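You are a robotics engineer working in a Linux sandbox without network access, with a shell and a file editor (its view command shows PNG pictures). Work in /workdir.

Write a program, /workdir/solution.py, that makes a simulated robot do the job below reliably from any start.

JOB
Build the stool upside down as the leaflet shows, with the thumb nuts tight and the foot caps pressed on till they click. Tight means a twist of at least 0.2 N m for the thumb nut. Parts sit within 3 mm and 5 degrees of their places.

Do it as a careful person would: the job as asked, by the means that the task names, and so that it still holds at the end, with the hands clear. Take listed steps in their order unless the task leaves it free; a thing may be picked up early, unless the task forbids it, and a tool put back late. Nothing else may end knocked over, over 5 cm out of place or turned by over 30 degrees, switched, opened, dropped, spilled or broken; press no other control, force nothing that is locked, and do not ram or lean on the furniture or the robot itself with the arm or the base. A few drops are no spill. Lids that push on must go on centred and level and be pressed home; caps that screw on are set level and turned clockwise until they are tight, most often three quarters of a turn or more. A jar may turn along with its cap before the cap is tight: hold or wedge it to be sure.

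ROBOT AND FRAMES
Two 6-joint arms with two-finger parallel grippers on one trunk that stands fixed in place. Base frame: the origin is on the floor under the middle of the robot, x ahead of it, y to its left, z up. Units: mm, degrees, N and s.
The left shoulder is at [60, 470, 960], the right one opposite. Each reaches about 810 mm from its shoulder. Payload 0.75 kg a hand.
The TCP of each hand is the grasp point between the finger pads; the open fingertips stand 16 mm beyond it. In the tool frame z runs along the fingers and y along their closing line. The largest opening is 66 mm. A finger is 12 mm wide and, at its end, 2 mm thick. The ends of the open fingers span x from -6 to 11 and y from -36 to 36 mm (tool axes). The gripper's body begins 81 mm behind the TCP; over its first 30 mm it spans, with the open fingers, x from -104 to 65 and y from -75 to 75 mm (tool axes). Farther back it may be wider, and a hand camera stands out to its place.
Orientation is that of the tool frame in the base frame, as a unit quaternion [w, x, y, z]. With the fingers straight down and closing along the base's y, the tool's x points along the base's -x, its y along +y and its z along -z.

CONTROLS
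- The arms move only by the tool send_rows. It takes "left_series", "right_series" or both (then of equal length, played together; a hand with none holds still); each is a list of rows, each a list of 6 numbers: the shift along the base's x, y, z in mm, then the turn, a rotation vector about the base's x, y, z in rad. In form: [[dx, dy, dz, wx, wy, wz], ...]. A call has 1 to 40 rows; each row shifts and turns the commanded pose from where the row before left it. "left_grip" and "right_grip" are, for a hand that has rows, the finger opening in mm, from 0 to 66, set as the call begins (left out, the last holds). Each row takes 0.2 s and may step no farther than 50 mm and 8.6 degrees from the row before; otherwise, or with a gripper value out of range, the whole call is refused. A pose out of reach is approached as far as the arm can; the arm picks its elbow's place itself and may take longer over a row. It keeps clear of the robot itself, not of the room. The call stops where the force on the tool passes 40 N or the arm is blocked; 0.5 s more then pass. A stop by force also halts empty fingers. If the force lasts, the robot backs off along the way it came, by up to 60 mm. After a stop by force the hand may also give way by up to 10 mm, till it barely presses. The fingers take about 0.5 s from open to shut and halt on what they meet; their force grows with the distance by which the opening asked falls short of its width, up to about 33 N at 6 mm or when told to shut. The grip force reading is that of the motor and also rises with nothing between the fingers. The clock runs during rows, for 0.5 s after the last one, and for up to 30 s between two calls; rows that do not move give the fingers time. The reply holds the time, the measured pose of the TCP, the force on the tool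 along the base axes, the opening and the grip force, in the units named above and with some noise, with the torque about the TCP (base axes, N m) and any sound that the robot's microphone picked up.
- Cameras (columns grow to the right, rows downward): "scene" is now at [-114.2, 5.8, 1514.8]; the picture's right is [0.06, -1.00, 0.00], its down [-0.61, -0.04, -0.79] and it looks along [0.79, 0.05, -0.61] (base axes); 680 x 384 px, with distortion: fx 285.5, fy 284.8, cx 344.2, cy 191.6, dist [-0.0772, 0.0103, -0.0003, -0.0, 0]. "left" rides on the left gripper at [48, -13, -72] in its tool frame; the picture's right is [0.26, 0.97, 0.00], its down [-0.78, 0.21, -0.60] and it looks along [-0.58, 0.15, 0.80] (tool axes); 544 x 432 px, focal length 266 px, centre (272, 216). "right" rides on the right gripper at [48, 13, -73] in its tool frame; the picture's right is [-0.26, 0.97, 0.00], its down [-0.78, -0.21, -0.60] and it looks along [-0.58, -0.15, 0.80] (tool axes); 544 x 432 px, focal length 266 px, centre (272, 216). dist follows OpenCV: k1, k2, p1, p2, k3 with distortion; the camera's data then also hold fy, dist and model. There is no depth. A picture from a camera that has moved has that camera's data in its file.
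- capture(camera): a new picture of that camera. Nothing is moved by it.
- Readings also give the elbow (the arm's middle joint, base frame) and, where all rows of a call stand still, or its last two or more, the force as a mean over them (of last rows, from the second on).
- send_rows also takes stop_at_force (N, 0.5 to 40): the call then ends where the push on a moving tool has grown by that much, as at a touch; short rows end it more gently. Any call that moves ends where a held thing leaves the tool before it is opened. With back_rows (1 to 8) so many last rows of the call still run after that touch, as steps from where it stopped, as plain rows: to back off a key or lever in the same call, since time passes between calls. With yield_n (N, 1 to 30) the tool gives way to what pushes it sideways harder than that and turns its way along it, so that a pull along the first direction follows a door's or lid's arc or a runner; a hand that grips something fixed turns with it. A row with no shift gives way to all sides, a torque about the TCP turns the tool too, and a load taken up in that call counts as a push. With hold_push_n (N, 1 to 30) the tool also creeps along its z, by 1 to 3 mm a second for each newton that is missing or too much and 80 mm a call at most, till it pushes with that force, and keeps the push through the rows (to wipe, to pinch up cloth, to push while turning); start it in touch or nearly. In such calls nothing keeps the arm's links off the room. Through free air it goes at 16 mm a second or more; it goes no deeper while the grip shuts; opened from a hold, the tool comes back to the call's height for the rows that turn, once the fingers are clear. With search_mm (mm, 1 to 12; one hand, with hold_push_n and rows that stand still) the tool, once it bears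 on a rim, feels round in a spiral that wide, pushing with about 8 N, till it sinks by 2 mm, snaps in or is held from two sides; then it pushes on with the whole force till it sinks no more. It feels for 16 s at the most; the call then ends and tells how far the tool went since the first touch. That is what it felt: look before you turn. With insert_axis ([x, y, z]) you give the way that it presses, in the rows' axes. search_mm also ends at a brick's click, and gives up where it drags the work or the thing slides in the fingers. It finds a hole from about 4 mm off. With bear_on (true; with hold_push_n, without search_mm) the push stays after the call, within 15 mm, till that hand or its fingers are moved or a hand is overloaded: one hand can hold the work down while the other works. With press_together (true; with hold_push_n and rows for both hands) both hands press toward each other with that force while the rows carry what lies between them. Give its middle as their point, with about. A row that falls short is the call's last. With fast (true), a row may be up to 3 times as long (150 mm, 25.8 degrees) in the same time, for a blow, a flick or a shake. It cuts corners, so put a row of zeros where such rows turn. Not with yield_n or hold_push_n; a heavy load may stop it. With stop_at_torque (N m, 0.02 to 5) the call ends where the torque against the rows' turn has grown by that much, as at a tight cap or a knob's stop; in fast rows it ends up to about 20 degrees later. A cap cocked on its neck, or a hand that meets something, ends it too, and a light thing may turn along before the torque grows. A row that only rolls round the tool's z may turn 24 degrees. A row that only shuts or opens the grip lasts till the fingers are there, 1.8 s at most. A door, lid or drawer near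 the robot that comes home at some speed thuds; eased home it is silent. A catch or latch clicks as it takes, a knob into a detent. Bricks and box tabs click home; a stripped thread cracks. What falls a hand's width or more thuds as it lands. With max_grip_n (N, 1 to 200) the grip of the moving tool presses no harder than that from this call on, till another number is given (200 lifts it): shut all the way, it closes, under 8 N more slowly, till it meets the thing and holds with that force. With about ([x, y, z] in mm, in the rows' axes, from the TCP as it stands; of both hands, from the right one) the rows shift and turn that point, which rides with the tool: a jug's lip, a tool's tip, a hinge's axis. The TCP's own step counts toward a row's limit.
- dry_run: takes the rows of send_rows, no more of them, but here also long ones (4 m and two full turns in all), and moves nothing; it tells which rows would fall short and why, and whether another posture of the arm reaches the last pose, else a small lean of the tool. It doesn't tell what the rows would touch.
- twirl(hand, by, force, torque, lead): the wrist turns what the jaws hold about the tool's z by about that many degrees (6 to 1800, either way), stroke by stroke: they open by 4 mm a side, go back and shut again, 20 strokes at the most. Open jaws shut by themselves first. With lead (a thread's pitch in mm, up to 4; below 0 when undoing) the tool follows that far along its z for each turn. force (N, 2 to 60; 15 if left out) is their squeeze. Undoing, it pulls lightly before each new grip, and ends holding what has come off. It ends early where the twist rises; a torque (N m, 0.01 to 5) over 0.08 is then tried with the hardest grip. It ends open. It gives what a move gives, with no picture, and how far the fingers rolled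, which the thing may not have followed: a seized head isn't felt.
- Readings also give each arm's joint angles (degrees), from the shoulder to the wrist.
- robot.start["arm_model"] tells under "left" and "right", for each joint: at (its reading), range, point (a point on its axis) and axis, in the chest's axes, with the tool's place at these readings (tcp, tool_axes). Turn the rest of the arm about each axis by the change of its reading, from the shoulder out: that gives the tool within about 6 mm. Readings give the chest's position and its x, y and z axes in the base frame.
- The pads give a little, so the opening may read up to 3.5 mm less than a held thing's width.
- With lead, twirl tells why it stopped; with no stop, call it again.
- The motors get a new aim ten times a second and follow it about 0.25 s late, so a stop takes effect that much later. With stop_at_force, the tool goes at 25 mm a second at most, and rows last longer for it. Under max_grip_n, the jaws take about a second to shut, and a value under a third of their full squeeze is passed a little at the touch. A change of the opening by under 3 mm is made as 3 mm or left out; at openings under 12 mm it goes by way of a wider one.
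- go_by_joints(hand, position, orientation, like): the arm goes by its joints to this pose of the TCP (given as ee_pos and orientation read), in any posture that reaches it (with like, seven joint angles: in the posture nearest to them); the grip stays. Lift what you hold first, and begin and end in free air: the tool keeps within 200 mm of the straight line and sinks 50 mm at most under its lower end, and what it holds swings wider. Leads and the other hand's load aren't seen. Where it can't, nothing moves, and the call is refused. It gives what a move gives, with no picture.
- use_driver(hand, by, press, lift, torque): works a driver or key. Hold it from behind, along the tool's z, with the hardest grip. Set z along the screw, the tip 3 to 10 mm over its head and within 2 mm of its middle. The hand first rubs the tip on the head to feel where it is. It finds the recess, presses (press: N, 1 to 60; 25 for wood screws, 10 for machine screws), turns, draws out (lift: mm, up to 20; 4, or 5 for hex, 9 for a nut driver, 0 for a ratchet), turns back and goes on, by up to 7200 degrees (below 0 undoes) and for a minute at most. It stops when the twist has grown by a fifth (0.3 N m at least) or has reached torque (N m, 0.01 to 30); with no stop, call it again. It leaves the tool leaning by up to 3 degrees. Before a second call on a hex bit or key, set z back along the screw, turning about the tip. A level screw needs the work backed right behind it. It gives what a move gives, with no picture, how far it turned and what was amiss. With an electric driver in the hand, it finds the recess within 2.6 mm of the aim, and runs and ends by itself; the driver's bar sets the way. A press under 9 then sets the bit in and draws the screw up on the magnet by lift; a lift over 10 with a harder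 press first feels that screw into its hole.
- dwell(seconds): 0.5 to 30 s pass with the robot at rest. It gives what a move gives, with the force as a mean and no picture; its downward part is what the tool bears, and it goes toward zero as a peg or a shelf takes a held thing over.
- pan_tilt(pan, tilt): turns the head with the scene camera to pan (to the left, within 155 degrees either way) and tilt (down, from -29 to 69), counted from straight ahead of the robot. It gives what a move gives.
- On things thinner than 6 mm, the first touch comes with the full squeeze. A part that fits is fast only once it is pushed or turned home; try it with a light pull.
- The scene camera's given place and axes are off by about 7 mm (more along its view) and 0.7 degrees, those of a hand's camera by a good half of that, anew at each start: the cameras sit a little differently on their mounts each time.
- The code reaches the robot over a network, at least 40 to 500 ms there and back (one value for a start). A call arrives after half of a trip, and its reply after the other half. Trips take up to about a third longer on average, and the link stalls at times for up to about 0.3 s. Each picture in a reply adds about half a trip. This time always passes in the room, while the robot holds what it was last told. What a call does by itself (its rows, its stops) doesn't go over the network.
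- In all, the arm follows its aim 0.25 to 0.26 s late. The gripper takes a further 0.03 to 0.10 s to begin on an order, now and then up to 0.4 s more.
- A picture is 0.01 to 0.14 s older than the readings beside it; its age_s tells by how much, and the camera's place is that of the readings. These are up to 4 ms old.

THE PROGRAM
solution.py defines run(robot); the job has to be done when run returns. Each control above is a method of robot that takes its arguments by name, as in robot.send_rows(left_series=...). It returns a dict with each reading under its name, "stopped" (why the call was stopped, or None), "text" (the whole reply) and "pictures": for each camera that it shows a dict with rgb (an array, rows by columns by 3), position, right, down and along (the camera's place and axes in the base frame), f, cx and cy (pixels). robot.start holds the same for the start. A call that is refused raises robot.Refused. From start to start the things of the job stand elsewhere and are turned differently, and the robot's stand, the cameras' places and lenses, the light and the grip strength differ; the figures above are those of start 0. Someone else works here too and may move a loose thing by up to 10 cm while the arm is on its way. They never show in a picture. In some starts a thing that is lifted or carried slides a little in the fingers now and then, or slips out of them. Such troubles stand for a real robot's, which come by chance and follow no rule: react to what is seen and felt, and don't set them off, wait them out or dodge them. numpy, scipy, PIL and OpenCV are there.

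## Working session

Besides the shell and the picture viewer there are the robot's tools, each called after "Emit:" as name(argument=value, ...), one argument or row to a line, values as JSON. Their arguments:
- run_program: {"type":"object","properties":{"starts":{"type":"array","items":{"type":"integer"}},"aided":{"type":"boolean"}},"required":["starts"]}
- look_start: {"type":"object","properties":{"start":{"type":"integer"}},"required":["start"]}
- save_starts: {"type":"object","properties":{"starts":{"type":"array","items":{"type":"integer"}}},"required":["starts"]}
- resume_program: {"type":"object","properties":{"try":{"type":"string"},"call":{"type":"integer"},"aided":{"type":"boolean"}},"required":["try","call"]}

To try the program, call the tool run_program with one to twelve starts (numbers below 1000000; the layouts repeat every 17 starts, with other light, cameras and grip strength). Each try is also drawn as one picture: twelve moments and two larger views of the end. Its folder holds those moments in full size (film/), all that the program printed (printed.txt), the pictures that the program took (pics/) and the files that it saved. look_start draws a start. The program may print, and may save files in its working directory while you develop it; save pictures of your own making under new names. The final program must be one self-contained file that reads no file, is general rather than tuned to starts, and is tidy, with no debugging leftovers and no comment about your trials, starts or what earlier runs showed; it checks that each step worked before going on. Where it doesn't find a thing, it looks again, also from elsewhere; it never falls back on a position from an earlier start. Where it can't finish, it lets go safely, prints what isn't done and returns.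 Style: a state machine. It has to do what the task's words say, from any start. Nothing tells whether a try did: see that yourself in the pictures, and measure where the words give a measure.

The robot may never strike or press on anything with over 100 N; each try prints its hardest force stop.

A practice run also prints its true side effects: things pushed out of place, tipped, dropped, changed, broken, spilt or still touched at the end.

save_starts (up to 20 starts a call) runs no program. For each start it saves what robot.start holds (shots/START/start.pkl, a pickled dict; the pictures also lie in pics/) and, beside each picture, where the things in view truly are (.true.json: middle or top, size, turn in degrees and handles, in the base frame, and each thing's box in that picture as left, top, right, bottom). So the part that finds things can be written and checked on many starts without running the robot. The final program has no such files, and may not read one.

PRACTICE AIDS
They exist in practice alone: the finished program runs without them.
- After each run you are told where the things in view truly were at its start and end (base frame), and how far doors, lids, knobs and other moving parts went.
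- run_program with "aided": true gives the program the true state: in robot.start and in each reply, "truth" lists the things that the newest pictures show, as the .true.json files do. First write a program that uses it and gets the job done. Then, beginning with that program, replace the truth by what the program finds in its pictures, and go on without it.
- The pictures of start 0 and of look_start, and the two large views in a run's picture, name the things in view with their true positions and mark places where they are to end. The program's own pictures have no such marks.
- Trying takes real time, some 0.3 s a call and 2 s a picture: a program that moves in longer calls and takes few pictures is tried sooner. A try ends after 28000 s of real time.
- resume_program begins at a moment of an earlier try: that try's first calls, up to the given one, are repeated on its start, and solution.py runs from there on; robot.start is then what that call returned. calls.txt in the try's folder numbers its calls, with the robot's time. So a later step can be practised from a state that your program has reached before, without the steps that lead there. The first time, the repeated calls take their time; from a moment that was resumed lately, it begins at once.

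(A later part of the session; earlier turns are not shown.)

```bash
cd /workdir; cat src/k_plan.py src/j_cell.py
```

```text
# ---------------------------------------------------------------- choosing grasps and moves

class Handling:
    """How a kind of thing is gripped: at what height and width, how many ways round, and how far the hand may lean."""

    def __init__(self, height, width, opening, turns, most_tilt, ease, entry=0.0, weight=0.0, centre=(0, 0, 0), standoff=45.0,
                 offsets=(0,), watched=(), play=(5, 5), most_slip=6.5):
        self.width, self.opening, self.ease, self.entry, self.standoff = width, opening, ease, entry, standoff
        self.weight, self.centre, self.play, self.most_slip = weight, centre, play, most_slip
        self.watched = np.reshape(watched, (-1, 3))
        self.yaws = np.arange(turns) * (360 // turns)
        self.tilts, self.offsets = grid(range(-most_tilt, most_tilt + 1, 5), offsets).T
        leaning = Pose(about(1, self.tilts) @ DOWN, self.offsets[:, None] * X + height * Z) * Pose(None, -GRIP)
        self.grasps = Pose(about(2, self.yaws)[:, None]) * leaning


HANDLING = {
    SEAT: Handling(0, 5.3, 24, 24, 40, 20),
    LEG: Handling(130, 16, 45, 4, 70, 30, entry=20, weight=6.5, centre=(22, 22, 30), standoff=75, play=(48, 4), most_slip=20,
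                  watched=[(0, 0, 8), (40, 0, 16), (0, 40, 16), (85, 0, 16), (0, 85, 16), PLATE_HOLE]),
    STRAP: Handling(3, 23.5, 40, 2, 50, 22, entry=17, weight=1.5, offsets=(-28, -14, 0, 14, 28), play=(4, 24), most_slip=20,
                    watched=[(-70, 0, 5), (70, 0, 5)]),
    WASHER: Handling(1, 18.6, 32, 24, 50, 18, entry=12),
    NUT: Handling(11, 25.1, 38, 24, 45, 18, entry=10),
    CAP: Handling(15, 21.3, 36, 4, 50, 22, entry=18)}
RELAY_COST, PINNED_COST, WORST_COST, NUT_REACH = 4.0, 2.0, 90.0, 655.0
STUDS = np.c_[CORNERS * STUD_AT, np.full(4, 33.0)]


class Move:
    """One arm takes a thing with this grasp and leaves it at the goal, through the air or sliding it over the table."""

    def __init__(self, cost, arm, thing, grasp, goal, turn=0):
        self.cost, self.arm, self.thing, self.grasp, self.goal, self.turn = cost, arm, thing, grasp, goal, turn
        self.slot, self.slides = None, False


class Ratings:
    """For each grasp at a place: its cost, the hand's roll, the shoulder's angle and the least angle to which it can lift from there."""

    def __init__(self, cost, roll, angle, least):
        self.cost, self.roll, self.angle, self.least = cost, roll, angle, least

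    def then(self, later, kind, slides=False):
        """The cost of each way to take a thing here and leave it at the later place."""
        yaws = HANDLING[kind].yaws
        barred = np.where((yaws - yaws[:, None]) % (kind.period or 1), np.inf, 0)
        least, lifted = self.least[..., :, None, :], ~np.asarray(slides)[..., None, None, None]
        costs = self.cost[..., :, None, :] + later.cost[..., None, :, :] + barred[..., None] + PINNED_COST * (lifted & (least > -np.inf))
        rolls = self.roll[..., :, None, :], later.roll[..., None, :, :]
        if kind is LEG:
            costs = costs + (rolls[0] * rolls[1] < 0) * beyond(HANDLING[LEG].tilts, 25, 8)
        unwinds = abs(rolls[1] - rolls[0]) > 150
        return np.where(np.where(lifted, later.angle[..., None, :, :] < least, unwinds), np.inf, costs)


def cheapest(options):
    return min(options, key=lambda option: option.cost)


def least_cost(ratings):
    """The cost of the best grasp of either arm."""
    return np.min([rating.cost.min((-2, -1)) for rating in ratings.values()], 0)


def footprint(kind, margin):
    """Points that cover the ground under a thing, and a margin round it."""
    low, high = kind.corners.min(0) - margin, kind.corners.max(0) + margin
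    return grid(*(np.linspace(low[k], high[k], int((high - low)[k] / 10) + 2) for k in (0, 1)), [4])


def after_sliding(spots, costs):
    """The cost at each spot if the leg is first slid on from there, over free spots, to a better one."""
    pairs = spatial.cKDTree(np.c_[spots(LEG.middle)[:, :2], 55 * spots.r[:, :2, 0]]).query_pairs(43, output_type="ndarray")
    costs = costs + RELAY_COST + 2
    for _, (here, there) in itertools.product(range(12), (pairs.T, pairs.T[::-1])):
        np.minimum.at(costs, here, costs[there] + 1.2)
    return costs


class Planner:
    """Rates grasps by posture and room, and puts moves together from them."""

    def __init__(self, world, arms, start):
        self.world, self.arms, self.shunned = world, arms, []
        self.handicaps = {(arm, kind): self._handicap(arm, kind, start["pictures"][arm.name]) for arm in arms for kind in HANDLING}

    @staticmethod
    def _handicap(arm, kind, data):
        """The cost of each grasp wherever the thing is: how near the hand comes to it, and how little the camera sees of it."""
        handling = HANDLING[kind]
        cost = 0.15 * (handling.offsets / 14) ** 2 + beyond(-handling.tilts, 10, 45) + np.zeros((len(handling.yaws), 1))
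        if kind is LEG:
            beads = hand_beads(arm, handling.opening)
            cost += Room([(kind, Pose())]).crowding(handling.grasps(beads[:, :3]), beads[:, 3])
        if len(handling.watched):
            picture = Picture(data)
            arm.mask_fingers(picture, handling.width)
            cost += 2.5 * (1 - picture.shows(picture.project(arm.place(handling.grasps.inv(handling.watched)))).mean(-1))
        return cost

    def ratings(self, arm, kind, place, room=None, flat=False):
        """The cost of each grasp on a thing at this place, or at each of these places."""
        handling = HANDLING[kind]
        tools = Pose(place.r[..., None, None, :, :], place.t[..., None, None, :]) * handling.grasps
        lean = 180 - tools.lean
        cost = self.handicaps[arm, kind] + (lean / handling.ease) ** 2 + (flat and kind is WASHER) * beyond(lean, 15, 5)
        for tool in self.shunned:
            cost = cost + 2.5 * (np.linalg.norm(tools.t - tool.t, axis=-1) < 15) * (np.linalg.norm(tools.r - tool.r, axis=(-2, -1)) < 0.5)
        rise = 4 + (kind is WASHER) * 5 * np.sin(np.radians(lean))[..., None]
        poses = tools.shifted(rise * Z), tools.shifted((handling.entry + 28) * Z), tools * Pose(None, -handling.standoff * Z)
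        q = np.stack([solve_joints(arm.shoulder, pose) for pose in poses]) - arm.errors[OFFSETS] * (0, 0, 0, 1, 1, 1)
        cost = cost + (awkwardness(q) if room is None else room.rate(arm, q, hand_beads(arm, handling.opening))).max(0)
        pinned = Links(arm.shoulder, q[0]).burden(handling.weight, place(handling.centre)[..., None, None, :]) > arm.strength - 0.15
        return Ratings(cost + 0.5 * pinned, q[0, ..., 5], q[:2, ..., 1].min(0), np.where(pinned, q[0, ..., 1] + 1.5, -np.inf))

    def _move(self, arm, thing, goal, first, second, slides=False):
        handling, costs = HANDLING[thing.kind], first.then(second, thing.kind, slides)
        i, j, style = np.unravel_index(np.argmin(costs), costs.shape)
        cost = min(costs[i, j, style], 1e3) + np.linalg.norm(goal.t - thing.place.t) / 400
        turned = handling.yaws[j] - handling.yaws[i]
        move = Move(cost, arm, thing, handling.grasps[i, style], goal * Pose(about(2, turned)), turned)
        move.slides = slides
        return move

    def _both(self, thing, place, flat=False):
        room = Room.of(self.world, thing)
        return {arm: self.ratings(arm, thing.kind, place, room, flat) for arm in self.arms}

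    def _takes(self, thing, skew=0):
        return self._both(thing, thing.place * Pose(about(2, skew)), self.world.lies_flat(thing))

    def next_move(self, things, slots):
        """Shares the things out among the slots and returns the move to make first: into a slot, or to a spot on the way."""
        seat, takes = self.world.seat.place, [self._takes(thing) for thing in things]
        goals = [seat * slot.pose for slot in slots]
        leaves = [[self._both(thing, goal) for goal in goals] for thing in things]
        direct, apart = {}, np.zeros((len(things), len(slots)))
        for (i, thing), (j, goal) in itertools.product(enumerate(things), enumerate(goals)):
            direct[i, j] = cheapest(self._move(arm, thing, goal, takes[i][arm], leaves[i][j][arm]) for arm in self.arms)
            direct[i, j].slot = slots[j]
            apart[i, j] = min(least_cost(takes[i]) + least_cost(leaves[i][j]), 40) + RELAY_COST
        ways = np.linalg.norm([[goal.t - thing.place.t for goal in goals] for thing in things], axis=2)
        costs = np.minimum(np.reshape([move.cost for move in direct.values()], apart.shape), apart + ways / 100)
        costs += (ways / 170) ** 2 * (things[0].kind is LEG)
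        moves = []
        for i, j in sorted(zip(*optimize.linear_sum_assignment(costs)), key=lambda pair: costs[pair] - goals[pair[1]].t[0] / 100):
            dbg("  direct", things[i].kind.name, things[i].place.t, "->", goals[j].t, direct[i, j].arm.name, "%.1f" % direct[i, j].cost, "apart %.1f" % apart[i, j])  #DBG
            moves.append(direct[i, j])
            if direct[i, j].cost > apart[i, j] + 2:
                moves.append(self.to_spot(things[i], leaves[i][j]))
            if cheapest(moves).cost < WORST_COST / 2:
                break
        return cheapest(moves)

    def _spots(self, thing, keep_out=None):
        """Free places on the table and the seat, with the thing turned in several ways."""
        world, kind, room = self.world, thing.kind, Room.of(self.world, thing)
        points = grid(range(250, 790, 30), range(-660, 661, 30), [world.table.place.t[2]])
        points = np.array([p for p in points if not world.over_seat(p) and world.inside_table(p) > 25 + kind.radius]).reshape(-1, 3)
        if keep_out is not None:
            points = points[[not keep_out(p, kind.radius + 10) for p in points]]
        elif kind is not LEG:
            marks = [mark for mark in range(-120, 121, 20) if abs(mark) + kind.radius < SEAT_HALF]
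            points = np.vstack([points, world.seat.place(grid(marks, marks, [SEAT_TOP]))])
        yaws = world.seat.place.yaw + np.arange(0, kind.period or 1, 30)
        spots = Pose(np.tile(about(2, yaws), (len(points), 1, 1)), np.repeat(points, len(yaws), 0)) * Pose(None, -kind.middle * (1, 1, 0))
        return spots[room.gaps(spots(footprint(kind, 11))).min(1) > 3.5]

    def _slideways(self, leg, spots):
        """Whether the leg can be slid straight to each of these spots without touching anything."""
        room, place, points = Room.of(self.world, leg), leg.place, footprint(LEG, 0)
        room.floor, turns = -np.inf, wrap(spots.yaw - place.yaw)
        free = (np.linalg.norm(spots.t - place.t, axis=1) < 230) & (abs(turns) < 50) & (leg.bearer is self.world.table)
        want = min(room.gaps(place(points)).min() - 1, 11)
        for share in np.linspace(0.1, 0.9, 9):
            way = Pose(about(2, place.yaw + share * turns[free]), place.t + share * (spots.t[free] - place.t))
            free[free] = room.gaps(way(points)).min(1, initial=100) > want
        return free

    def to_spot(self, thing, leaves=None, keep_out=None):
        """The move to the free spot from which the thing is best taken on."""
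        kind, spots = thing.kind, self._spots(thing, keep_out)
        skew = min((0, -16, 16), key=lambda angle: least_cost(self._takes(thing, angle)) + abs(angle)) if kind is LEG else 0
        takes, slides = self._takes(thing, skew), self._slideways(thing, spots) if kind is LEG else np.zeros(len(spots.t), bool)

        def onward(there):
            if leaves is None:
                return least_cost(there)
            return np.min([there[arm].then(leaves[arm], kind).min((-3, -2, -1)) for arm in self.arms], 0)

        there = {arm: self.ratings(arm, kind, spots, None, True) for arm in self.arms}
        roundabout = least_cost(there) + (least_cost(leaves) if leaves else 0) + 6 * RELAY_COST
        if kind is LEG:
            roundabout = np.minimum(roundabout, after_sliding(spots, onward(there)))
        rough = np.min([takes[arm].then(there[arm], kind, slides).min((-3, -2, -1)) for arm in self.arms], 0)
        rough += np.minimum(onward(there), roundabout) + np.linalg.norm(spots.t - thing.place.t, axis=1) / 400 + 1e3 * (~slides & bool(skew))
        best = Move(np.inf, None, thing, None, None)
        for k in np.argsort(rough)[:40]:
            if rough[k] + RELAY_COST + 0.5 > best.cost:
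                break
            there = self._both(thing, spots[k], True)
            move = cheapest(self._move(arm, thing, spots[k], takes[arm], there[arm], slides[k]) for arm in self.arms)
            move.cost += min(onward(there), roundabout[k] + 2) + RELAY_COST
            move.grasp, move.goal = Pose(about(2, skew)) * move.grasp, move.goal * Pose(about(2, -skew))
            best = cheapest([best, move])
        return best

    def put_away(self, arm):
        """The move that leaves what the arm holds on a free spot, if possible right below."""
        world, thing, room = self.world, arm.held, Room.of(self.world)
        spots, (x, y, _) = self._spots(thing), thing.place.t
        below = Pose.flat(x, y, world.table.place.t[2] + world.ground(thing.kind, thing.place.t), thing.place.yaw)
        if room.gaps(below(footprint(thing.kind, 0))).min() > 3.5 and world.inside_table(below(thing.kind.middle)) > thing.kind.radius:
            spots = Pose(np.vstack([spots.r, [below.r]]), np.vstack([spots.t, below.t]))
        q = solve_joints(arm.shoulder, spots.shifted(7 * Z) * thing.pose.inv)
        costs = room.rate(arm, q, hand_beads(arm, HANDLING[thing.kind].opening))
        costs += np.minimum(self.ratings(arm, thing.kind, spots, None, True).cost.min((-2, -1)), 20) / 2
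        costs += np.linalg.norm(spots.t - below.t, axis=1) ** 0.5 + abs(wrap(spots.yaw - below.yaw)) / 30
        costs += 100 * (arm.pinned(arm.q) & (q[:, 1] < arm.q[1] + arm.errors[OFFSETS][1] - 1))
        return Move(costs.min(), arm, thing, thing.pose.inv, spots[np.argmin(costs)])

    def shun(self, move, at_start):
        """Makes the grasp of a move that went wrong dearer, where the thing was taken or where it was to go."""
        if move and move.grasp and (at_start or move.goal):
            self.shunned.append((move.thing.place if at_start else move.goal) * move.grasp)

    def stud_reach(self, shifts):
        """How far the worst stud is from its nearer shoulder, after each of these shifts of the seat."""
        studs = self.world.seat.place(STUDS) + np.asarray(shifts)[..., None, :]
        return np.min([np.linalg.norm((studs - arm.shoulder)[..., :2], axis=-1) for arm in self.arms], 0).max(-1)

    def swept_gap(self, points, shifts):
        """How near the seat's rim comes to these points along each of these shifts."""
        ways = np.linspace(0.2, 1, 5)[:, None, None] * np.asarray(shifts)[..., None, None, :]
        return np.min(abs(self.world.seat.place.inv(points - ways)[..., :2]).max(-1), (-2, -1)) - SEAT_HALF

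    def seat_shift(self):
        """The shift that brings all studs within reach, and the things that stand in its way."""
        world, shifts = self.world, grid(range(-200, 1, 10), range(-120, 121, 10), [0])
< truncated lines 243-255 >
... want
                    cost += 1.5 * (gap < want)
                else:
                    cost += beyond(-gap, -want, 3)
        best = np.argmin(cost)
        return shifts[best], [thing for thing, hit in in_the_way.items() if hit[best]]

    def pinch(self, point):
        """The arm and the grasp with which the fingertips best reach this point, all in the seat's frame."""
        seat, options = self.world.seat, []
        for arm in self.arms:
            costs = self.ratings(arm, SEAT, seat.place * Pose(None, point), Room.of(self.world)).cost
            grasp = Pose(None, point) * HANDLING[SEAT].grasps[np.unravel_index(np.argmin(costs), costs.shape)]
            options.append(Move(costs.min(), arm, seat, grasp, None))
        return cheapest(options)

    def strokes(self, nut):
        """The arm, the tool's pose in mid stroke and the stroke's angle with which the nut is best turned."""
        tilts, bearings = np.vstack([(0, 0), grid((5, 10, 14, 18, 21), range(0, 360, 20))]).T
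        leans = about(2, bearings) @ about(1, tilts) @ about(2, -bearings) @ DOWN
        rolled = Pose(leans[:, None] @ about(2, np.arange(0, 360, 10)), nut.place((0, 0, 11))) * Pose(None, -GRIP * Z)
        room, best = Room.of(self.world, nut), (np.inf, None, None, 0)
        for arm in self.arms:
            beads = hand_beads(arm, HANDLING[NUT].opening)
            low, high, back = (room.rate(arm, solve_joints(arm.shoulder, pose) - arm.errors[OFFSETS] * (0, 0, 0, 1, 1, 1), beads)
                               for pose in (rolled.shifted(-5 * Z), rolled, rolled * Pose(None, -45 * Z)))
            for count in (5, 7, 9, 11, 13):
                angle = 10 * (count - 1)
                costs = np.maximum(ndimage.maximum_filter1d(np.minimum(np.maximum(low, high), 1e3), count, 1, mode="wrap"), back)
                costs += (tilts[:, None] / 14) ** 2 + 250 / angle
                index = np.unravel_index(np.argmin(costs), costs.shape)
                best = min(best, (costs[index], arm, rolled[index], angle), key=lambda option: option[0])
        dbg("  strokes", "%.1f" % best[0], best[1].name, "tilt %.0f" % (180 - best[2].lean), best[3])  #DBG
        return best[1:]

    def view(self, point, shunned=()):
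        """An arm and a pose of its tool from which its camera sees this point, away from the places that are shunned."""
        yaws, tilts, ranges = grid(range(0, 360, 30), range(-45, 46, 15), (170, 240, 320)).T
        ahead = ranges[:, None] * (-0.24, 0, 0.97) + (48, 0, -72)
        tools = Pose(about(2, yaws) @ about(1, tilts) @ DOWN, point) * Pose(None, -ahead)
        eyes, room = tools((48, 0, -72)), Room.of(self.world)
        sight_lines = point + unit(eyes - point)[:, None] * np.arange(30, 260, 8)[:, None]
        cost = ranges / 100 + beyond(-unit(eyes - point)[:, 2], -0.9, 0.15) + 6 * (room.gaps(sight_lines).min(1) < 5)
        cost += sum(4.0 * (np.linalg.norm(eyes - eye, axis=1) < 90) for eye in shunned)
        options = []
        for arm in self.arms:
            costs = cost + room.rate(arm, solve_joints(arm.shoulder, tools), hand_beads(arm, 66) + (0, 0, 0, 12)) + 1.5 * arm.parked
            options.append(Move(costs.min(), arm, None, None, tools[np.argmin(costs)]))
        return cheapest(options)


# ---------------------------------------------------------------- moving and looking

FINE = spread((0.4, 0.4, 1.5), 0.8)
CREEP = np.r_[0.4, 0.1, 0.4, np.radians([0.3, 1, 0.3])]


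class Cell:
    """The robot, its moves and its pictures."""

    def __init__(self, robot):
        self.robot, self.world = robot, World()
        self.belief = self.world.belief
        self.arms = [Arm(name, robot.start, self.belief) for name in SIDES]
        self.head, self.heard = None, ""

    def take_in(self, reply):
        for arm in self.arms:
            arm.read(reply)
        self.heard += "".join(line for line in reply["text"].splitlines() if line.startswith("heard"))
        return reply

    def heard_click(self):
        return "snap" in self.heard or "click" in self.heard

    def aim_anew(self, arm, q=None):
        """Sets the arm's command outright, by default so that it rests where it is."""
        q = arm.q if q is None else q
        arm.aim = q - arm.band(q)[0]
        tool = Links(arm.shoulder, arm.aim).tool
        x, y, z, w = Rotation.from_matrix(tool.r).as_quat().tolist()
        self.take_in(self.robot.go_by_joints(hand=arm.name, position=tool.t.tolist(), orientation=[w, x, y, z],
                                             like=np.insert(arm.aim * arm.signs, 2, 0).tolist()))

    def play(self, arm, rows, grip=None, **options):
        """Sends rows to one arm and returns the reply."""
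        if grip is not None:
            options[arm.name + "_grip"] = float(np.clip(grip, 0, 66))
        for first in range(0, len(rows), 40):
            reply = self.take_in(self.robot.send_rows(**{arm.name + "_series": rows[first:first + 40]}, **options))
            if reply["stopped"] or "out of reach" in reply["text"]:
                reply["stopped"] = reply["stopped"] or "out of reach"
                self.aim_anew(arm)
                break
        return reply

    def send(self, arm, aims, grip=None):
        """Leads the command through these aims."""
        stopped = self.play(arm, arm.rows(aims), grip)["stopped"]
        if stopped and "blocked" in stopped and arm.load > 3 and not arm.sliding and arm.burden(arm.q) > arm.strength - 0.8:
            arm.strength = min(arm.strength, arm.burden(arm.q) - 0.3)
        if stopped:
            raise Upset(stopped)

    def follow(self, arm, path, grip=None, free=True):
        """Takes the joints through these angles, one set for each row."""
        path = arm.within_strength(path)
        if past_ends(np.array(path), -1).any():
            raise Upset("out of reach")
        aims = arm.aims_along(path)
        before = ([arm.q] + path)[max(len(path) - 3, 0)]
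        arm.ripple[:], arm.parked = 0, False
        self.send(arm, aims + aims[-1:], grip)
        dbg("  follow", arm.name[0], len(path), "miss", arm.q - path[-1], "F", arm.force)  #DBG
        if free and abs(arm.q - path[-1]).max() > 4:
            self.aim_anew(arm)
            raise Upset("the arm was held up")
        if free:
            arm.learn(before + arm.q - path[-1] if len(path) > 1 else before, 0.25)

    def nudge(self, arm, shift, free=True):
        """Shifts the command without turning it, which the motors follow more finely."""
        before = arm.q
        aim = solve_joints(arm.shoulder, Links(arm.shoulder, arm.aim).tool.shifted(shift), arm.aim)
        if np.isnan(aim).any():
            raise Upset("out of reach")
        self.send(arm, [aim, aim])
        if free:
            arm.learn(before, 0.0)

    def line(self, arm, goal, step=20.0, grip=None, free=True):
        """Moves the tool straight to this pose, easing in at the end."""
        start, q, path = arm.place, arm.q, []
        twist = goal.minus(start)
        count = int(1.5 * max(np.linalg.norm(twist[:3]) / step, np.linalg.norm(twist[3:]) * 250 / step)) + 1
        for share in np.sin(np.arange(1, count + 1) / count * np.pi / 2):
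            q = arm.joints_for(start.nudged(twist * share), q)
            path.append(q)
        self.follow(arm, path, grip, free)

    def slide(self, arm, goal):
        """Slides what the arm holds over the table, which bears the weight that the shoulder cannot."""
        arm.sliding = True
        try:
            self.line(arm, goal * arm.held.pose.inv, 9, free=False)
        finally:
            arm.sliding = False

    def travel(self, arm, goal, grip=None):
        """Takes the tool to this pose round whatever is in the way, with the other arm parked."""
        for other in self.arms:
            if other is not arm:
                self.park(other)
        self._go(arm, goal, grip)

    def park(self, arm):
        if not arm.parked:
            self._go(arm, Pose(about(2, 20 * arm.side) @ DOWN, (300, 600 * arm.side, 1060)))
            arm.parked = True

    def _go(self, arm, goal, grip=None):
        held, beads = arm.held, hand_beads(arm, max(arm.width, grip or 0))
        upright = held.pose.r[:, 2] if held and held.kind is LEG and held.place.lean < 15 else None
        if held:
            beads = np.vstack([beads, thing_beads(held.kind, held.pose)])
        route = Route(Room.of(self.world), arm, arm.joints_for(goal, None), beads, upright)
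        dbg("  route", arm.name[0], "to", goal.t, "q", route.q[-1].round(), "length %.0f least gap %.1f" % (route.steps.sum(), route.gaps.min()))  #DBG
        if route.gaps.min() < min(route.gaps[0], route.gaps[-1], 2) - 1:
            raise Upset("no free way")
        self.follow(arm, route.path(32 if upright is not None else 48), grip)

    def steer(self, arm, frame, move, tolerance, free=True):
        """Makes a small move with a frame on the tool."""
        now = arm.place * frame
        shift, expected = arm.shift_for(now.t, move, tolerance)
        if not free or abs((expected - move) / tolerance).max() < 0.85:
            self.nudge(arm, shift, free)
            dbg("  nudge", D(move), "by", shift, "exp", D(expected), "got", D((arm.place * frame).minus(now)))  #DBG
        else:
            rates = arm.true_links(arm.q)[0].rates(now.t) / tolerance[:, None]
            turns = np.linalg.solve(rates.T @ rates + 0.5 * np.eye(6), rates.T @ (move / tolerance))
            if turns[1] < 0 and arm.pinned(arm.q):
                rates[:, 1] = 0
                turns = np.linalg.solve(rates.T @ rates + 0.5 * np.eye(6), rates.T @ (move / tolerance))
            self.follow(arm, [arm.q + turns])
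            dbg("  joints", D(move), "got", D((arm.place * frame).minus(now)))  #DBG

    def settle(self, arm, frame, goal, tolerance, tries=5):
        """Brings a frame on the tool to its goal. Returns the miss, in tolerances."""
        for _ in range(tries):
            miss = goal.minus(arm.place * frame)
            if np.all(abs(miss) < tolerance):
                break
            self.steer(arm, frame, miss, tolerance)
        return abs(goal.minus(arm.place * frame) / tolerance).max()

    def feel_in(self, arm, frame, goal):
        """Sinks the mouth of a hole over what is to go into it, whose top is at the goal. Tells whether it seems to be in."""
        touches = 0
        for _ in range(16):
            now = arm.place * frame
            move = np.r_[goal.t - now.t, 0, 0, 0]
            height, aside, pent = -move[2], np.linalg.norm(move[:2]), arm.pent_up(now.t)[2]
            dbg("  feel", D(now.minus(goal)), "pent", arm.pent_up(now.t))  #DBG
            touches += height < 0.3 or pent < -1.5 and height < 2
            if height < -2.8 or touches > 5:
                break
            if pent < -1.5 and height < 1.2 or pent < -4:
                move[2] = min(-3 - pent, 0)
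            elif aside > (0.6 if height > 0.3 else 1.4):
                move[2] = -max(0.4 * (height - 1), 0.3)
            else:
                move[2] = -height - 4
            self.steer(arm, frame, move, FINE, free=False)
        return height < -2.8

    def search_in(self, arm, force):
        """Lets the arm feel round for the way in, and press down with this force. Tells whether it found it."""
        stopped = self.play(arm, [[0.0] * 6] * 3, hold_push_n=force, search_mm=4, insert_axis=[0, 0, -1])["stopped"]
        if not stopped:
            self.aim_anew(arm)
        return bool(stopped)

    def lower(self, arm, frame, goal, press=0.0):
        """Lowers a frame on the tool to its goal, or till so much of the way is pent up, or till it sinks no more."""
        heights = [np.inf] * 5
        for _ in range(14):
            now = arm.place * frame
            move = np.r_[goal.t - now.t, 0, 0, 0]
            height, pent = -move[2], -arm.pent_up(now.t)[2]
            dbg("  lower", D(now.minus(goal)), "pent", arm.pent_up(now.t), "F", arm.force)  #DBG
            stalled = heights[-3 if height < 2.5 else -5] - height < 0.6
            if stalled or pent > (press if height < 1.5 else press + 5) or height < (-2.5 if press else 0.8):
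                break
            heights.append(height)
            move[2] = -np.clip(max(height, 0) + 1.3 * press - pent, 1.5, 7)
            self.steer(arm, frame, move, FINE, free=False)

    def push(self, arm, point, force):
        """Presses straight down with a point of the tool, from where the arm stands."""
        arm.load, arm.load_at = -force, point
        middle, slack = arm.band(arm.q)
        arm.load = 0.0
        aim = arm.q - middle + slack * (0, 0.5, 0, 0, 0, 0)
        self.send(arm, [arm.aim + (aim - arm.aim) * share for share in (0.4, 0.7, 1, 1)])

    def grip(self, arm, width):
        self.send(arm, [arm.aim] * 3, width)

    def look(self, arm, reach=400.0):
        """Takes a picture with the hand's camera and learns from it. Returns the support of the things in it."""
        picture = arm.develop(self.robot.capture(camera=arm.name)["pictures"][arm.name])
        before = arm.place, arm.held and arm.held.pose  #DBG
        if arm.held:
            self.belief.loosen(arm.held, CREEP, GRIP)
        support = self.world.study(picture, arm.camera, reach)
        if support.get(arm.held, 1) < 0.55:
            support[arm.held] = self.world.find_in_hand(picture, arm, HANDLING[arm.held.kind].play, support[arm.held])
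        dbg("  look", arm.name[0], D(arm.place.minus(before[0])), " ".join("%s %.2f" % (t.kind.name[:4], s) for t, s in support.items()), *(("| held", support.get(arm.held), D(arm.held.pose.minus(before[1]))) if arm.held else ()))  #DBG
        dbg_look(self, picture, list(support), support)  #DBG
        return support

    def overlook(self):
        """Takes a picture of the whole table with the head's camera and learns from it."""
        if self.head is None:
            self.take_in(self.robot.pan_tilt(pan=0, tilt=52))
        picture = Picture(self.robot.capture(camera="scene")["pictures"]["scene"])
        if self.head is None:
            self.head = Thing(picture.given)
            self.belief.add(self.head, spread(5, 0.5))
            self.world.chart(picture)
        picture.pose = self.head.place
        for arm in self.arms:
            links = arm.true_links(arm.q)[0]
            block = grid(*[(-1, 1)] * 3)
            for ends, radius in (((links.shoulder, links.elbow), 55), ((links.elbow, links.wrist), 45)):
                picture.cover(picture.blocked, np.vstack([end + radius * block for end in ends]))
            picture.cover(picture.blocked, arm.place(np.vstack([grid((-104, 65), (-75, 75), (-200, -80)), grid([3], (-40, 40), [16])])))
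        support = self.world.study(picture, self.head, 1500)
        dbg("  overlook", " ".join("%s %.2f" % (t.kind.name[:4], s) for t, s in support.items()))  #DBG
        dbg_look(self, picture, list(support), support)  #DBG
        return picture
```

```bash
cd /workdir; sed -n 238,258p src/k_plan.py; cat src/i_room.py src/c_fit.py src/b_pic.py
```

```text
        return np.min(abs(self.world.seat.place.inv(points - ways)[..., :2]).max(-1), (-2, -1)) - SEAT_HALF

    def seat_shift(self):
        """The shift that brings all studs within reach, and the things that stand in its way."""
        world, shifts = self.world, grid(range(-200, 1, 10), range(-120, 121, 10), [0])
        front = world.seat.place(grid((-150, 150), (-150, 150), [0])) + shifts[:, None]
        overhang = np.array([-min(world.inside_table(corner) for corner in corners) for corners in front])
        cost = np.linalg.norm(shifts, axis=1) / 40 + beyond(self.stud_reach(shifts), NUT_REACH - 10, 5)
        cost += beyond(overhang, 10, 20) + beyond(-front[..., 0].min(1), -255, 10)
        in_the_way = {}
        for thing in world.things:
            if thing.bearer is world.table and thing is not world.seat:
                beads = thing_beads(thing.kind, thing.place)
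                beads = beads[beads[:, 2] - beads[:, 3] < world.table.place.t[2] + SEAT_TOP + 5]
                gap = self.swept_gap(beads[:, :3], shifts) - beads[:, 3].max()
                want = min(16, self.swept_gap(beads[:, :3], np.zeros(3)) - beads[:, 3].max() - 2)
                if thing.kind in (LEG, NUT, CAP):
                    in_the_way[thing] = gap < want
                    cost += 1.5 * (gap < want)
                else:
                    cost += beyond(-gap, -want, 3)


# ---------------------------------------------------------------- keeping clear

ROBOT = Kind("robot", 0, [(-400, 190, -700, 700, 0, 835), (-60, 135, 400, 540, 835, 1020), (-60, 135, -540, -400, 835, 1020)])
BODY_BEADS = [*((0, y, -97, 19) for y in np.linspace(-58, 58, 7)), (-80, 0, -118, 31), (-42, 0, -120, 26), (35, 0, -103, 22),
              (0, 0, -135, 38), (0, 0, -170, 36), (0, 0, -200, 38)]
FOREARM_SHARES, FOREARM_RADIUS = np.linspace(0.12, 0.85, 7), 30.0
DETOURS = grid((0, 60, 130, 220), (-90, 0, 90), (0, 40, 90, 150, 220))


def hand_beads(arm, width):
    """Spheres (x, y, z, radius) that fill the hand, in the tool's frame."""
    beads = [*BODY_BEADS, (48, -13 * arm.side, -83, 17)]
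    for depth, side in itertools.product((1.3, 4.5, 9, 15, 22, 31, 42, 55, 70), (1, -1)):
        radius = 1.15 + 0.17 * depth
        for x in np.linspace(-1.9 - 0.363 * depth + radius, 8.2 + 0.2 * depth - radius, 3):
            beads.append((x, side * (width / 2 + 0.1 * depth + radius), 16.3 - depth, radius))
    return np.array(beads)


def thing_beads(kind, pose):
    """Spheres that fill a thing at this pose."""
    beads = []
    for box in kind.boxes:
        radius = np.ptp(box, axis=1).min() / 2
        axes = [np.linspace(low + radius, high - radius, math.ceil((high - low - 2 * radius) / 20) + 1) for low, high in box]
        beads += [(*point, radius) for point in pose(grid(*axes))]
    return np.array(beads)


def past_ends(q, margin):
    """Whether a joint is nearer to the end of its range than this."""
    return ~np.all((q > JOINT_LOW + margin) & (q < JOINT_HIGH - margin), -1)


def awkwardness(q):
    """The cost of a posture: stretched out, with the wrist straight, or near a joint's end."""
    cost = beyond(-q[..., 2], -50, 12) + beyond(-q[..., 2], -28, 1.5) + beyond(-q[..., 4], -35, 7) + beyond(abs(q[..., 3]), 70, 30)
    cost += np.sum(beyond(q, JOINT_HIGH - 16, 4) + beyond(-q, -JOINT_LOW - 16, 4), -1)
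    return np.where(np.isnan(cost), np.inf, cost)


class Room:
    """What stands in the way of an arm."""

    def __init__(self, solids, floor=-np.inf):
        self.solids, self.floor = solids, floor

    @staticmethod
    def of(world, without=None):
        standing = [(t.kind, t.place) for t in world.things if t is not without and not isinstance(t.bearer, Arm)]
        return Room([(ROBOT, Pose()), *standing], world.table.place.t[2])

    def gaps(self, points):
        """How far each point is from the nearest thing, 100 mm at most."""
        flat = points.reshape(-1, 3)
        gaps = np.minimum(flat[:, 2] - self.floor, 100)
        for kind, place in self.solids:
            corners = place(kind.corners)
            near = np.arange(len(flat))
            for axis in (2, 1, 0):
                values = flat[near, axis]
                near = near[(values > corners[:, axis].min() - 70) & (values < corners[:, axis].max() + 70)]
            local = place.inv(flat[near])[:, None]
            out = np.maximum(kind.boxes[..., 0] - local, local - kind.boxes[..., 1])
            gaps[near] = np.minimum(gaps[near], np.min(np.linalg.norm(np.maximum(out, 0), axis=2) + np.minimum(out.max(2), 0), 1))
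        return gaps.reshape(points.shape[:-1])

    def crowding(self, points, radii):
        """The cost of spheres lying nearer to things than is safe; the larger ones need more room."""
        want = 1.2 + 0.45 * radii
        short = np.max(1 - (self.gaps(points) - radii) / want, -1)
        return beyond(short, 0, 0.35) + beyond(short, 0.85, 0.05)

    def rate(self, arm, q, beads):
        """The cost of each posture, with the hand and the forearm among the things."""
        cost = awkwardness(q)
        fair = cost < 25
        cost[fair] += self.crowding(*arm_beads(arm, q[fair], beads))
        return cost


def arm_beads(arm, q, beads):
    """The centres and radii of the spheres of the hand and the forearm."""
    links = Links(arm.shoulder, q)
    forearm = links.wrist[..., None, :] + FOREARM_SHARES[:, None] * (links.elbow - links.wrist)[..., None, :]
    return np.concatenate([links.tool(beads[:, :3]), forearm], -2), np.r_[beads[:, 3], np.full(len(FOREARM_SHARES), FOREARM_RADIUS)]


class Route:
    """A way for an arm from where it is to a posture, by two points at most that are raised or drawn in."""

    def __init__(self, room, arm, goal, beads, upright=None):
        self.room, self.arm, self.beads, self.upright = room, arm, beads, upright
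        start, goal = arm.q + arm.errors[OFFSETS], goal + arm.errors[OFFSETS]
        lowest = start[1] if arm.pinned(start) else -np.inf
        highest = max(goal[1], lowest) if arm.pinned(goal) else np.inf
        outs, ins = self._detours(start, lowest, highest), self._detours(goal, lowest, highest)
        leaving, arriving = self._cost(self._between(start, outs, 9)), self._cost(self._between(ins, goal, 9))
        tips = [Links(arm.shoulder, q).tool.t for q in (outs, ins)]
        least = leaving[:, None] + arriving + np.linalg.norm(tips[0][:, None] - tips[1], axis=2)
        best, corners = np.inf, (start, goal)
        for i, j in np.transpose(np.unravel_index(np.argsort(least, axis=None)[:400], least.shape)):
            if least[i, j] > 0.8 * best:
                break
            cost = leaving[i] + arriving[j] + self._cost(self._between(outs[i], ins[j], self._count(outs[i], ins[j], 3.0)))
            if cost < best:
                best, corners = cost, (start, outs[i], ins[j], goal)
        path = np.vstack([self._between(a, b, self._count(a, b, 1.0)) for a, b in zip(corners, corners[1:])])
        self.q = np.array(arm.within_strength(path - arm.errors[OFFSETS])) + arm.errors[OFFSETS]
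        self.steps, self.gaps = self._measure(self.q)

    def _detours(self, q, lowest, highest):
        shoulder = self.arm.shoulder
        tool = Links(shoulder, q).tool
        shifts = DETOURS[1:] @ about(2, heading(shoulder - tool.t)).T
        found = solve_joints(shoulder, Pose(np.tile(tool.r, (len(shifts), 1, 1)), tool.t + shifts), q)
        found = with_shoulder_at(shoulder, found, np.clip(found[:, 1], lowest, highest))
        found = found[awkwardness(found) < 12 + awkwardness(q)]
        return np.vstack([q, found[np.unique((found / 2).round(), axis=0, return_index=True)[1]]])

    @staticmethod
    def _count(a, b, degrees):
        return int(np.max(abs(b - a) * (1, 1, 1, 0.5, 0.5, 0.3)) / degrees) + 3

    def _between(self, a, b, count):
        """Postures from a to b, with the wrist turned so that what has to stay upright does."""
        q = a[..., None, :] + np.linspace(0, 1, count)[:, None] * (b - a)[..., None, :]
        if self.upright is None:
            return q
        links = Links(self.arm.shoulder, q)
        up = links.tool.r @ self.upright
        righting = unit(np.cross(up, Z)) * np.arccos(np.minimum(up[..., 2:], 1))
        r = turn(righting.reshape(-1, 3)).reshape(links.tool.r.shape) @ links.tool.r
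        righted = solve_joints(self.arm.shoulder, Pose(r, links.wrist + HAND * r[..., 2]), q)
        return np.where(np.isnan(righted), q, righted)

    def _measure(self, q):
        points, radii = arm_beads(self.arm, q, self.beads)
        return np.linalg.norm(np.diff(points, axis=-3), axis=-1).max(-1), np.min(self.room.gaps(points) - radii, -1)

    def _cost(self, q):
        steps, gaps = self._measure(q)
        readings = q - self.arm.errors[OFFSETS]
        danger = beyond(-gaps, -30, 10) + 8 * beyond(-gaps, -10, 3) + 0.2 * awkwardness(readings) + 100 * past_ends(readings, 6)
        beyond_strength = np.maximum(-np.diff(q[..., 1]), 0) * self.arm.pinned(q[..., 1:, :])
        return np.sum(steps * (1 + (danger[..., 1:] + danger[..., :-1]) / 2) + 2000 * beyond_strength, -1)

    def path(self, fastest):
        """The joint readings for each row: slow near things and at both ends."""
        way = np.r_[0, np.cumsum(self.steps)]
        speed = np.clip(10 + 0.9 * ndimage.minimum_filter1d(self.gaps, 9), 12, fastest)
        speed = np.minimum(speed, 5 + np.sqrt(22 * np.minimum(way, way[-1] - way)))
        times = np.r_[0, np.cumsum(2 * self.steps / (speed[1:] + speed[:-1]))]
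        marks = np.linspace(0, times[-1], int(times[-1]) + 2)[1:]
        return list(np.transpose([np.interp(marks, times, angles) for angles in self.q.T]) - self.arm.errors[OFFSETS])


# ---------------------------------------------------------------- fitting shapes to pictures

class Edges:
    """Points on a shape's edges, each with the line in a picture on which it was found."""

    def __init__(self, picture, shape, pose, reach, screens=(), step=3.0):
        eye = pose.inv(picture.pose.t)
        found = [self._sample(part, eye, picture.f / step) for part in shape]
        self.part = np.concatenate([np.full(len(f[0]), k) for k, f in enumerate(found)])
        self.edge, self.along, self.points, tangents, self.outline = (np.concatenate(c) for c in zip(*found))
        world = pose(self.points)
        self.pixels = picture.project(world)
        keep = picture.shows(self.pixels) & (picture.pose.inv(world)[:, 2] > 15)
        for other, place in [(shape, pose), *screens]:
            index = np.flatnonzero(keep)
            local, other_eye = place.inv(world[index]), place.inv(picture.pose.t)
            for part in other:
                if isinstance(part, Solid):
                    keep[index[part.hides(local, other_eye)]] = False
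        ahead = picture.project(pose(self.points + 0.05 * tangents))
        normals = unit((ahead - self.pixels)[:, ::-1] * (1, -1))
        inward = np.array([part.centre for part in shape])[self.part] - self.points
        inward = picture.project(pose(self.points + 0.05 * unit(inward))) - self.pixels
        self.normals = normals * -np.sign(np.sum(normals * inward, 1))[:, None]
        self.shift, self.weight = np.zeros((2, len(world)))
        self._keep(keep)
        paints = np.array([part.paint for part in shape])[self.part]
        for paint in np.unique(paints):
            k = paints == paint
            self.shift[k], self.weight[k] = picture.seek(self.pixels[k], self.normals[k], self.outline[k], paint, reach)
        self.expected = len(self.points)
        self.rims = [(paint, self.points[k], self.normals[k]) for paint in np.unique(paints) for k in [self.outline & (paints == paint)]]
        self._keep(self.weight > 0.05)
        self.pixels = self.pixels + self.normals * self.shift[:, None]

    @staticmethod
    def _sample(part, eye, density):
        index, outline = part.edges(eye)
        a, b = part.starts[index], part.ends[index]
        length = np.minimum(np.linalg.norm(unit(a - eye) - unit(b - eye), axis=1) * density, 60)
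        ends = np.cumsum(length)
        total = length.sum()
        count = max(int(total), min(int(2.5 * total), 20))
        marks = (np.arange(count) + 0.5) * total / max(count, 1)
        k = np.searchsorted(ends, marks)
        along = 1 - (ends[k] - marks) / length[k]
        return index[k], along, a[k] + along[:, None] * (b - a)[k], unit(b - a)[k], outline[k]

    def _keep(self, keep):
        for name in ("part", "edge", "along", "points", "outline", "pixels", "normals", "shift", "weight"):
            setattr(self, name, getattr(self, name)[keep])

    def misfit(self, picture, pose, camera=None):
        return np.sum((picture.project(pose(self.points), camera) - self.pixels) * self.normals, 1)

    def support(self, picture, pose):
        """The share of the edges in view that the picture bears out."""
        return np.sum((abs(self.misfit(picture, pose)) < 1.0) & (self.weight > 0.2)) / max(self.expected, 1)

    def equations(self, picture, pose, scale):
        """Normal equations for a shift and turn of the shape; a common thickening of its outline is left free."""
        world = pose(self.points)
        seen = picture.pose.inv(world)
        slope = np.c_[self.normals, -np.sum(self.normals * seen[:, :2], 1) / seen[:, 2]] * picture.f / seen[:, 2:]
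        slope = slope @ picture.pose.r.T
        rows = np.c_[slope, np.cross(world - pose.t, slope), self.outline]
        misfit = self.misfit(picture, pose)
        weight = self.weight / (1 + (misfit / scale) ** 2) / (0.6 * max(scale, 0.5)) ** 2
        weight *= (1 + len(weight) / 12) ** -0.6
        normal, pull = rows.T @ (rows * weight[:, None]), rows.T @ (weight * misfit)
        share = normal[:6, 6] / (normal[6, 6] + 0.25 ** -2)
        return normal[:6, :6] - np.outer(share, normal[6, :6]), pull[:6] - share * pull[6]


# ---------------------------------------------------------------- pictures

TABLE_CHROMA = np.array([-0.17, -0.10])


class Picture:
    """A pinhole picture, with the likelihood of each material at each pixel."""

    def __init__(self, data, cast=None):
        self.f = float(data["f"])
        self.centre = np.array([data["cx"], data["cy"]]) - 0.5
        axes = np.array([data["right"], data["down"], data["along"]], float).T
        self.given = Pose(Rotation.from_matrix(axes).as_matrix(), data["position"])
        self.pose = self.given
        rgb = np.asarray(data["rgb"])
        self.size = np.array(rgb.shape[1::-1])
        if data.get("dist") is not None:
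            lens = np.array([[self.f, 0, self.centre[0]], [0, data.get("fy", self.f), self.centre[1]], [0, 0, 1]])
            ideal = lens.copy()
            ideal[1, 1] = self.f
            rgb = cv2.undistort(rgb, lens, np.asarray(data["dist"], float), None, ideal)
        self.rgb = rgb.astype(np.float32)
        self.smooth = cv2.GaussianBlur(self.rgb, (0, 0), 0.6)
        self.blocked, self.claimed = np.zeros((2,) + rgb.shape[:2], np.uint8)
        self.blurred = {}
        self._sort_colours(cast)

    def _sort_colours(self, cast):
        soft = cv2.GaussianBlur(self.rgb, (0, 0), 0.9) + 4
        chroma = np.log(soft[..., [0, 2]] / soft[..., 1:2])
        self.grey = soft.mean(2)
        guess = TABLE_CHROMA + ((0.0, -0.09) if cast is None else cast)
        lit = (self.grey > 45) & (chroma[..., 0] < guess[0] + 0.09)
        greens = chroma[lit & (np.linalg.norm(chroma - guess, axis=2) < 0.17)]
        self.cast = guess - TABLE_CHROMA
        if len(greens) > 4000:
            guess = np.median(greens, 0)
            self.cast = np.median(greens[np.linalg.norm(greens - guess, axis=1) < 0.07], 0) - TABLE_CHROMA
        red, blue = np.moveaxis(chroma - self.cast.astype(np.float32), 2, 0)
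        green = sigmoid((-red - 0.075) / 0.02)
        self.bluish = blue > 0.08
        wood = sigmoid((red - 0.10) / 0.025) * sigmoid((red + 0.52 * blue) / 0.018)
        gold = sigmoid((-blue - 0.17) / 0.03) * sigmoid((red + 0.03) / 0.025) * (1 - wood)
        neutral = np.clip(1 - green - wood - gold, 0, 1)
        self.level = float(np.percentile(self.grey[green > 0.5], 70)) if np.sum(green > 0.5) > 4000 else 110.0
        light = np.clip(np.log(4 * self.grey / self.level) / 1.5, 0, 1)
        hued = np.maximum(green, (wood + gold) * sigmoid((self.grey - 24) / 2))
        self.paint = {"green": green, "wood": wood, "gold": gold, "steel": neutral * (0.3 + 0.7 * light),
                      "black": (1 - hued) * (1 - 0.5 * light ** 2), "dark": -np.log(self.grey) / 1.2}

    def shade(self, paint, blur):
        if (paint, blur) not in self.blurred:
            self.blurred[paint, blur] = cv2.GaussianBlur(self.paint[paint], (0, 0), blur)
        return self.blurred[paint, blur]

    def project(self, points, pose=None):
        seen = (pose or self.pose).inv(points)
        return seen[..., :2] / np.maximum(seen[..., 2:], 1e-3) * self.f + self.centre

    def rays(self, pixels):
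        flat = (np.asarray(pixels, float) - self.centre) / self.f
        return np.concatenate([flat, np.ones_like(flat[..., :1])], -1) @ self.pose.r.T

    def on_level(self, pixels, z):
        rays = self.rays(pixels)
        return self.pose.t + rays * ((z - self.pose.t[2]) / np.minimum(rays[..., 2:], -1e-3))

    def shows(self, pixels, margin=3):
        inside = np.all((pixels > margin) & (pixels < self.size - 1 - margin), -1)
        return inside & (read_at(self.blocked, pixels) == 0)

    def cover(self, mask, corners, margin=2):
        """Marks in the mask what a convex thing with these corners covers."""
        seen = self.pose.inv(corners)
        if np.sum(seen[:, 2] > 5) < 3:
            return
        seen[:, 2] = np.maximum(seen[:, 2], 5)
        hull = cv2.convexHull(np.clip(self.project(self.pose(seen)), -2e4, 2e4).round().astype(np.int32))
        cv2.fillConvexPoly(mask, hull, 1)
        cv2.polylines(mask, [hull], True, 1, 2 * margin + 1)

    def seek(self, pixels, normals, outline, paint, reach):
        """How far along each normal the edge lies, and how far that is to be trusted."""
        steps = np.arange(-reach - 4, reach + 4.01, 0.5)
        line = pixels[:, None] + steps[None, :, None] * normals[:, None]
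        across = normals[:, None, ::-1] * (0.9, -0.9)
        colour = sum(read_at(self.smooth, line + k * across) for k in (-1, 0, 1)) / 3
        slope = np.linalg.norm(np.gradient(colour, 0.5, axis=1), axis=2)
        strength = slope / np.sqrt(colour.mean(2) + 20)
        inner = np.cumsum(read_at(self.paint[paint], line), 1)
        drop = np.zeros_like(inner)
        drop[:, 6:-6] = (2 * inner[:, 6:-6] - inner[:, :-12] - inner[:, 12:]) / 6
        peak = (slope >= np.roll(slope, 1, 1)) & (slope > np.roll(slope, -1, 1)) & (abs(steps) <= reach)
        clear = strength / (strength + 0.8)
        merit = np.where(outline[:, None], np.clip(drop - 0.12, 0, 0.6) / 0.6 * np.sqrt(clear), 0.7 * clear * (strength > 0.3))
        merit = merit * peak * (1 - 0.5 * (steps / reach) ** 2)
        best = np.clip(merit.argmax(1), 2, len(steps) - 3)
        rows = np.arange(len(pixels))
        before, top, after = (slope[rows, best + k] for k in (-2, 0, 2))
        shift = steps[best] + np.clip(0.5 * (after - before) / np.maximum(2 * top - before - after, 1e-6), -0.5, 0.5)
        usable = self.shows(pixels + normals * shift[:, None])
        return shift, merit[rows, best] * usable


def read_at(image, pixels):
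    flat = np.asarray(pixels, np.float32).reshape(-1, 2)
    count = len(flat)
    padded = np.zeros((count // 1024 + 1, 1024, 2), np.float32)
    padded.reshape(-1, 2)[:count] = flat
    values = cv2.remap(image, padded, None, cv2.INTER_LINEAR, borderMode=cv2.BORDER_REPLICATE)
    return values.reshape((-1,) + image.shape[2:])[:count].reshape(np.shape(pixels)[:-1] + image.shape[2:])
```

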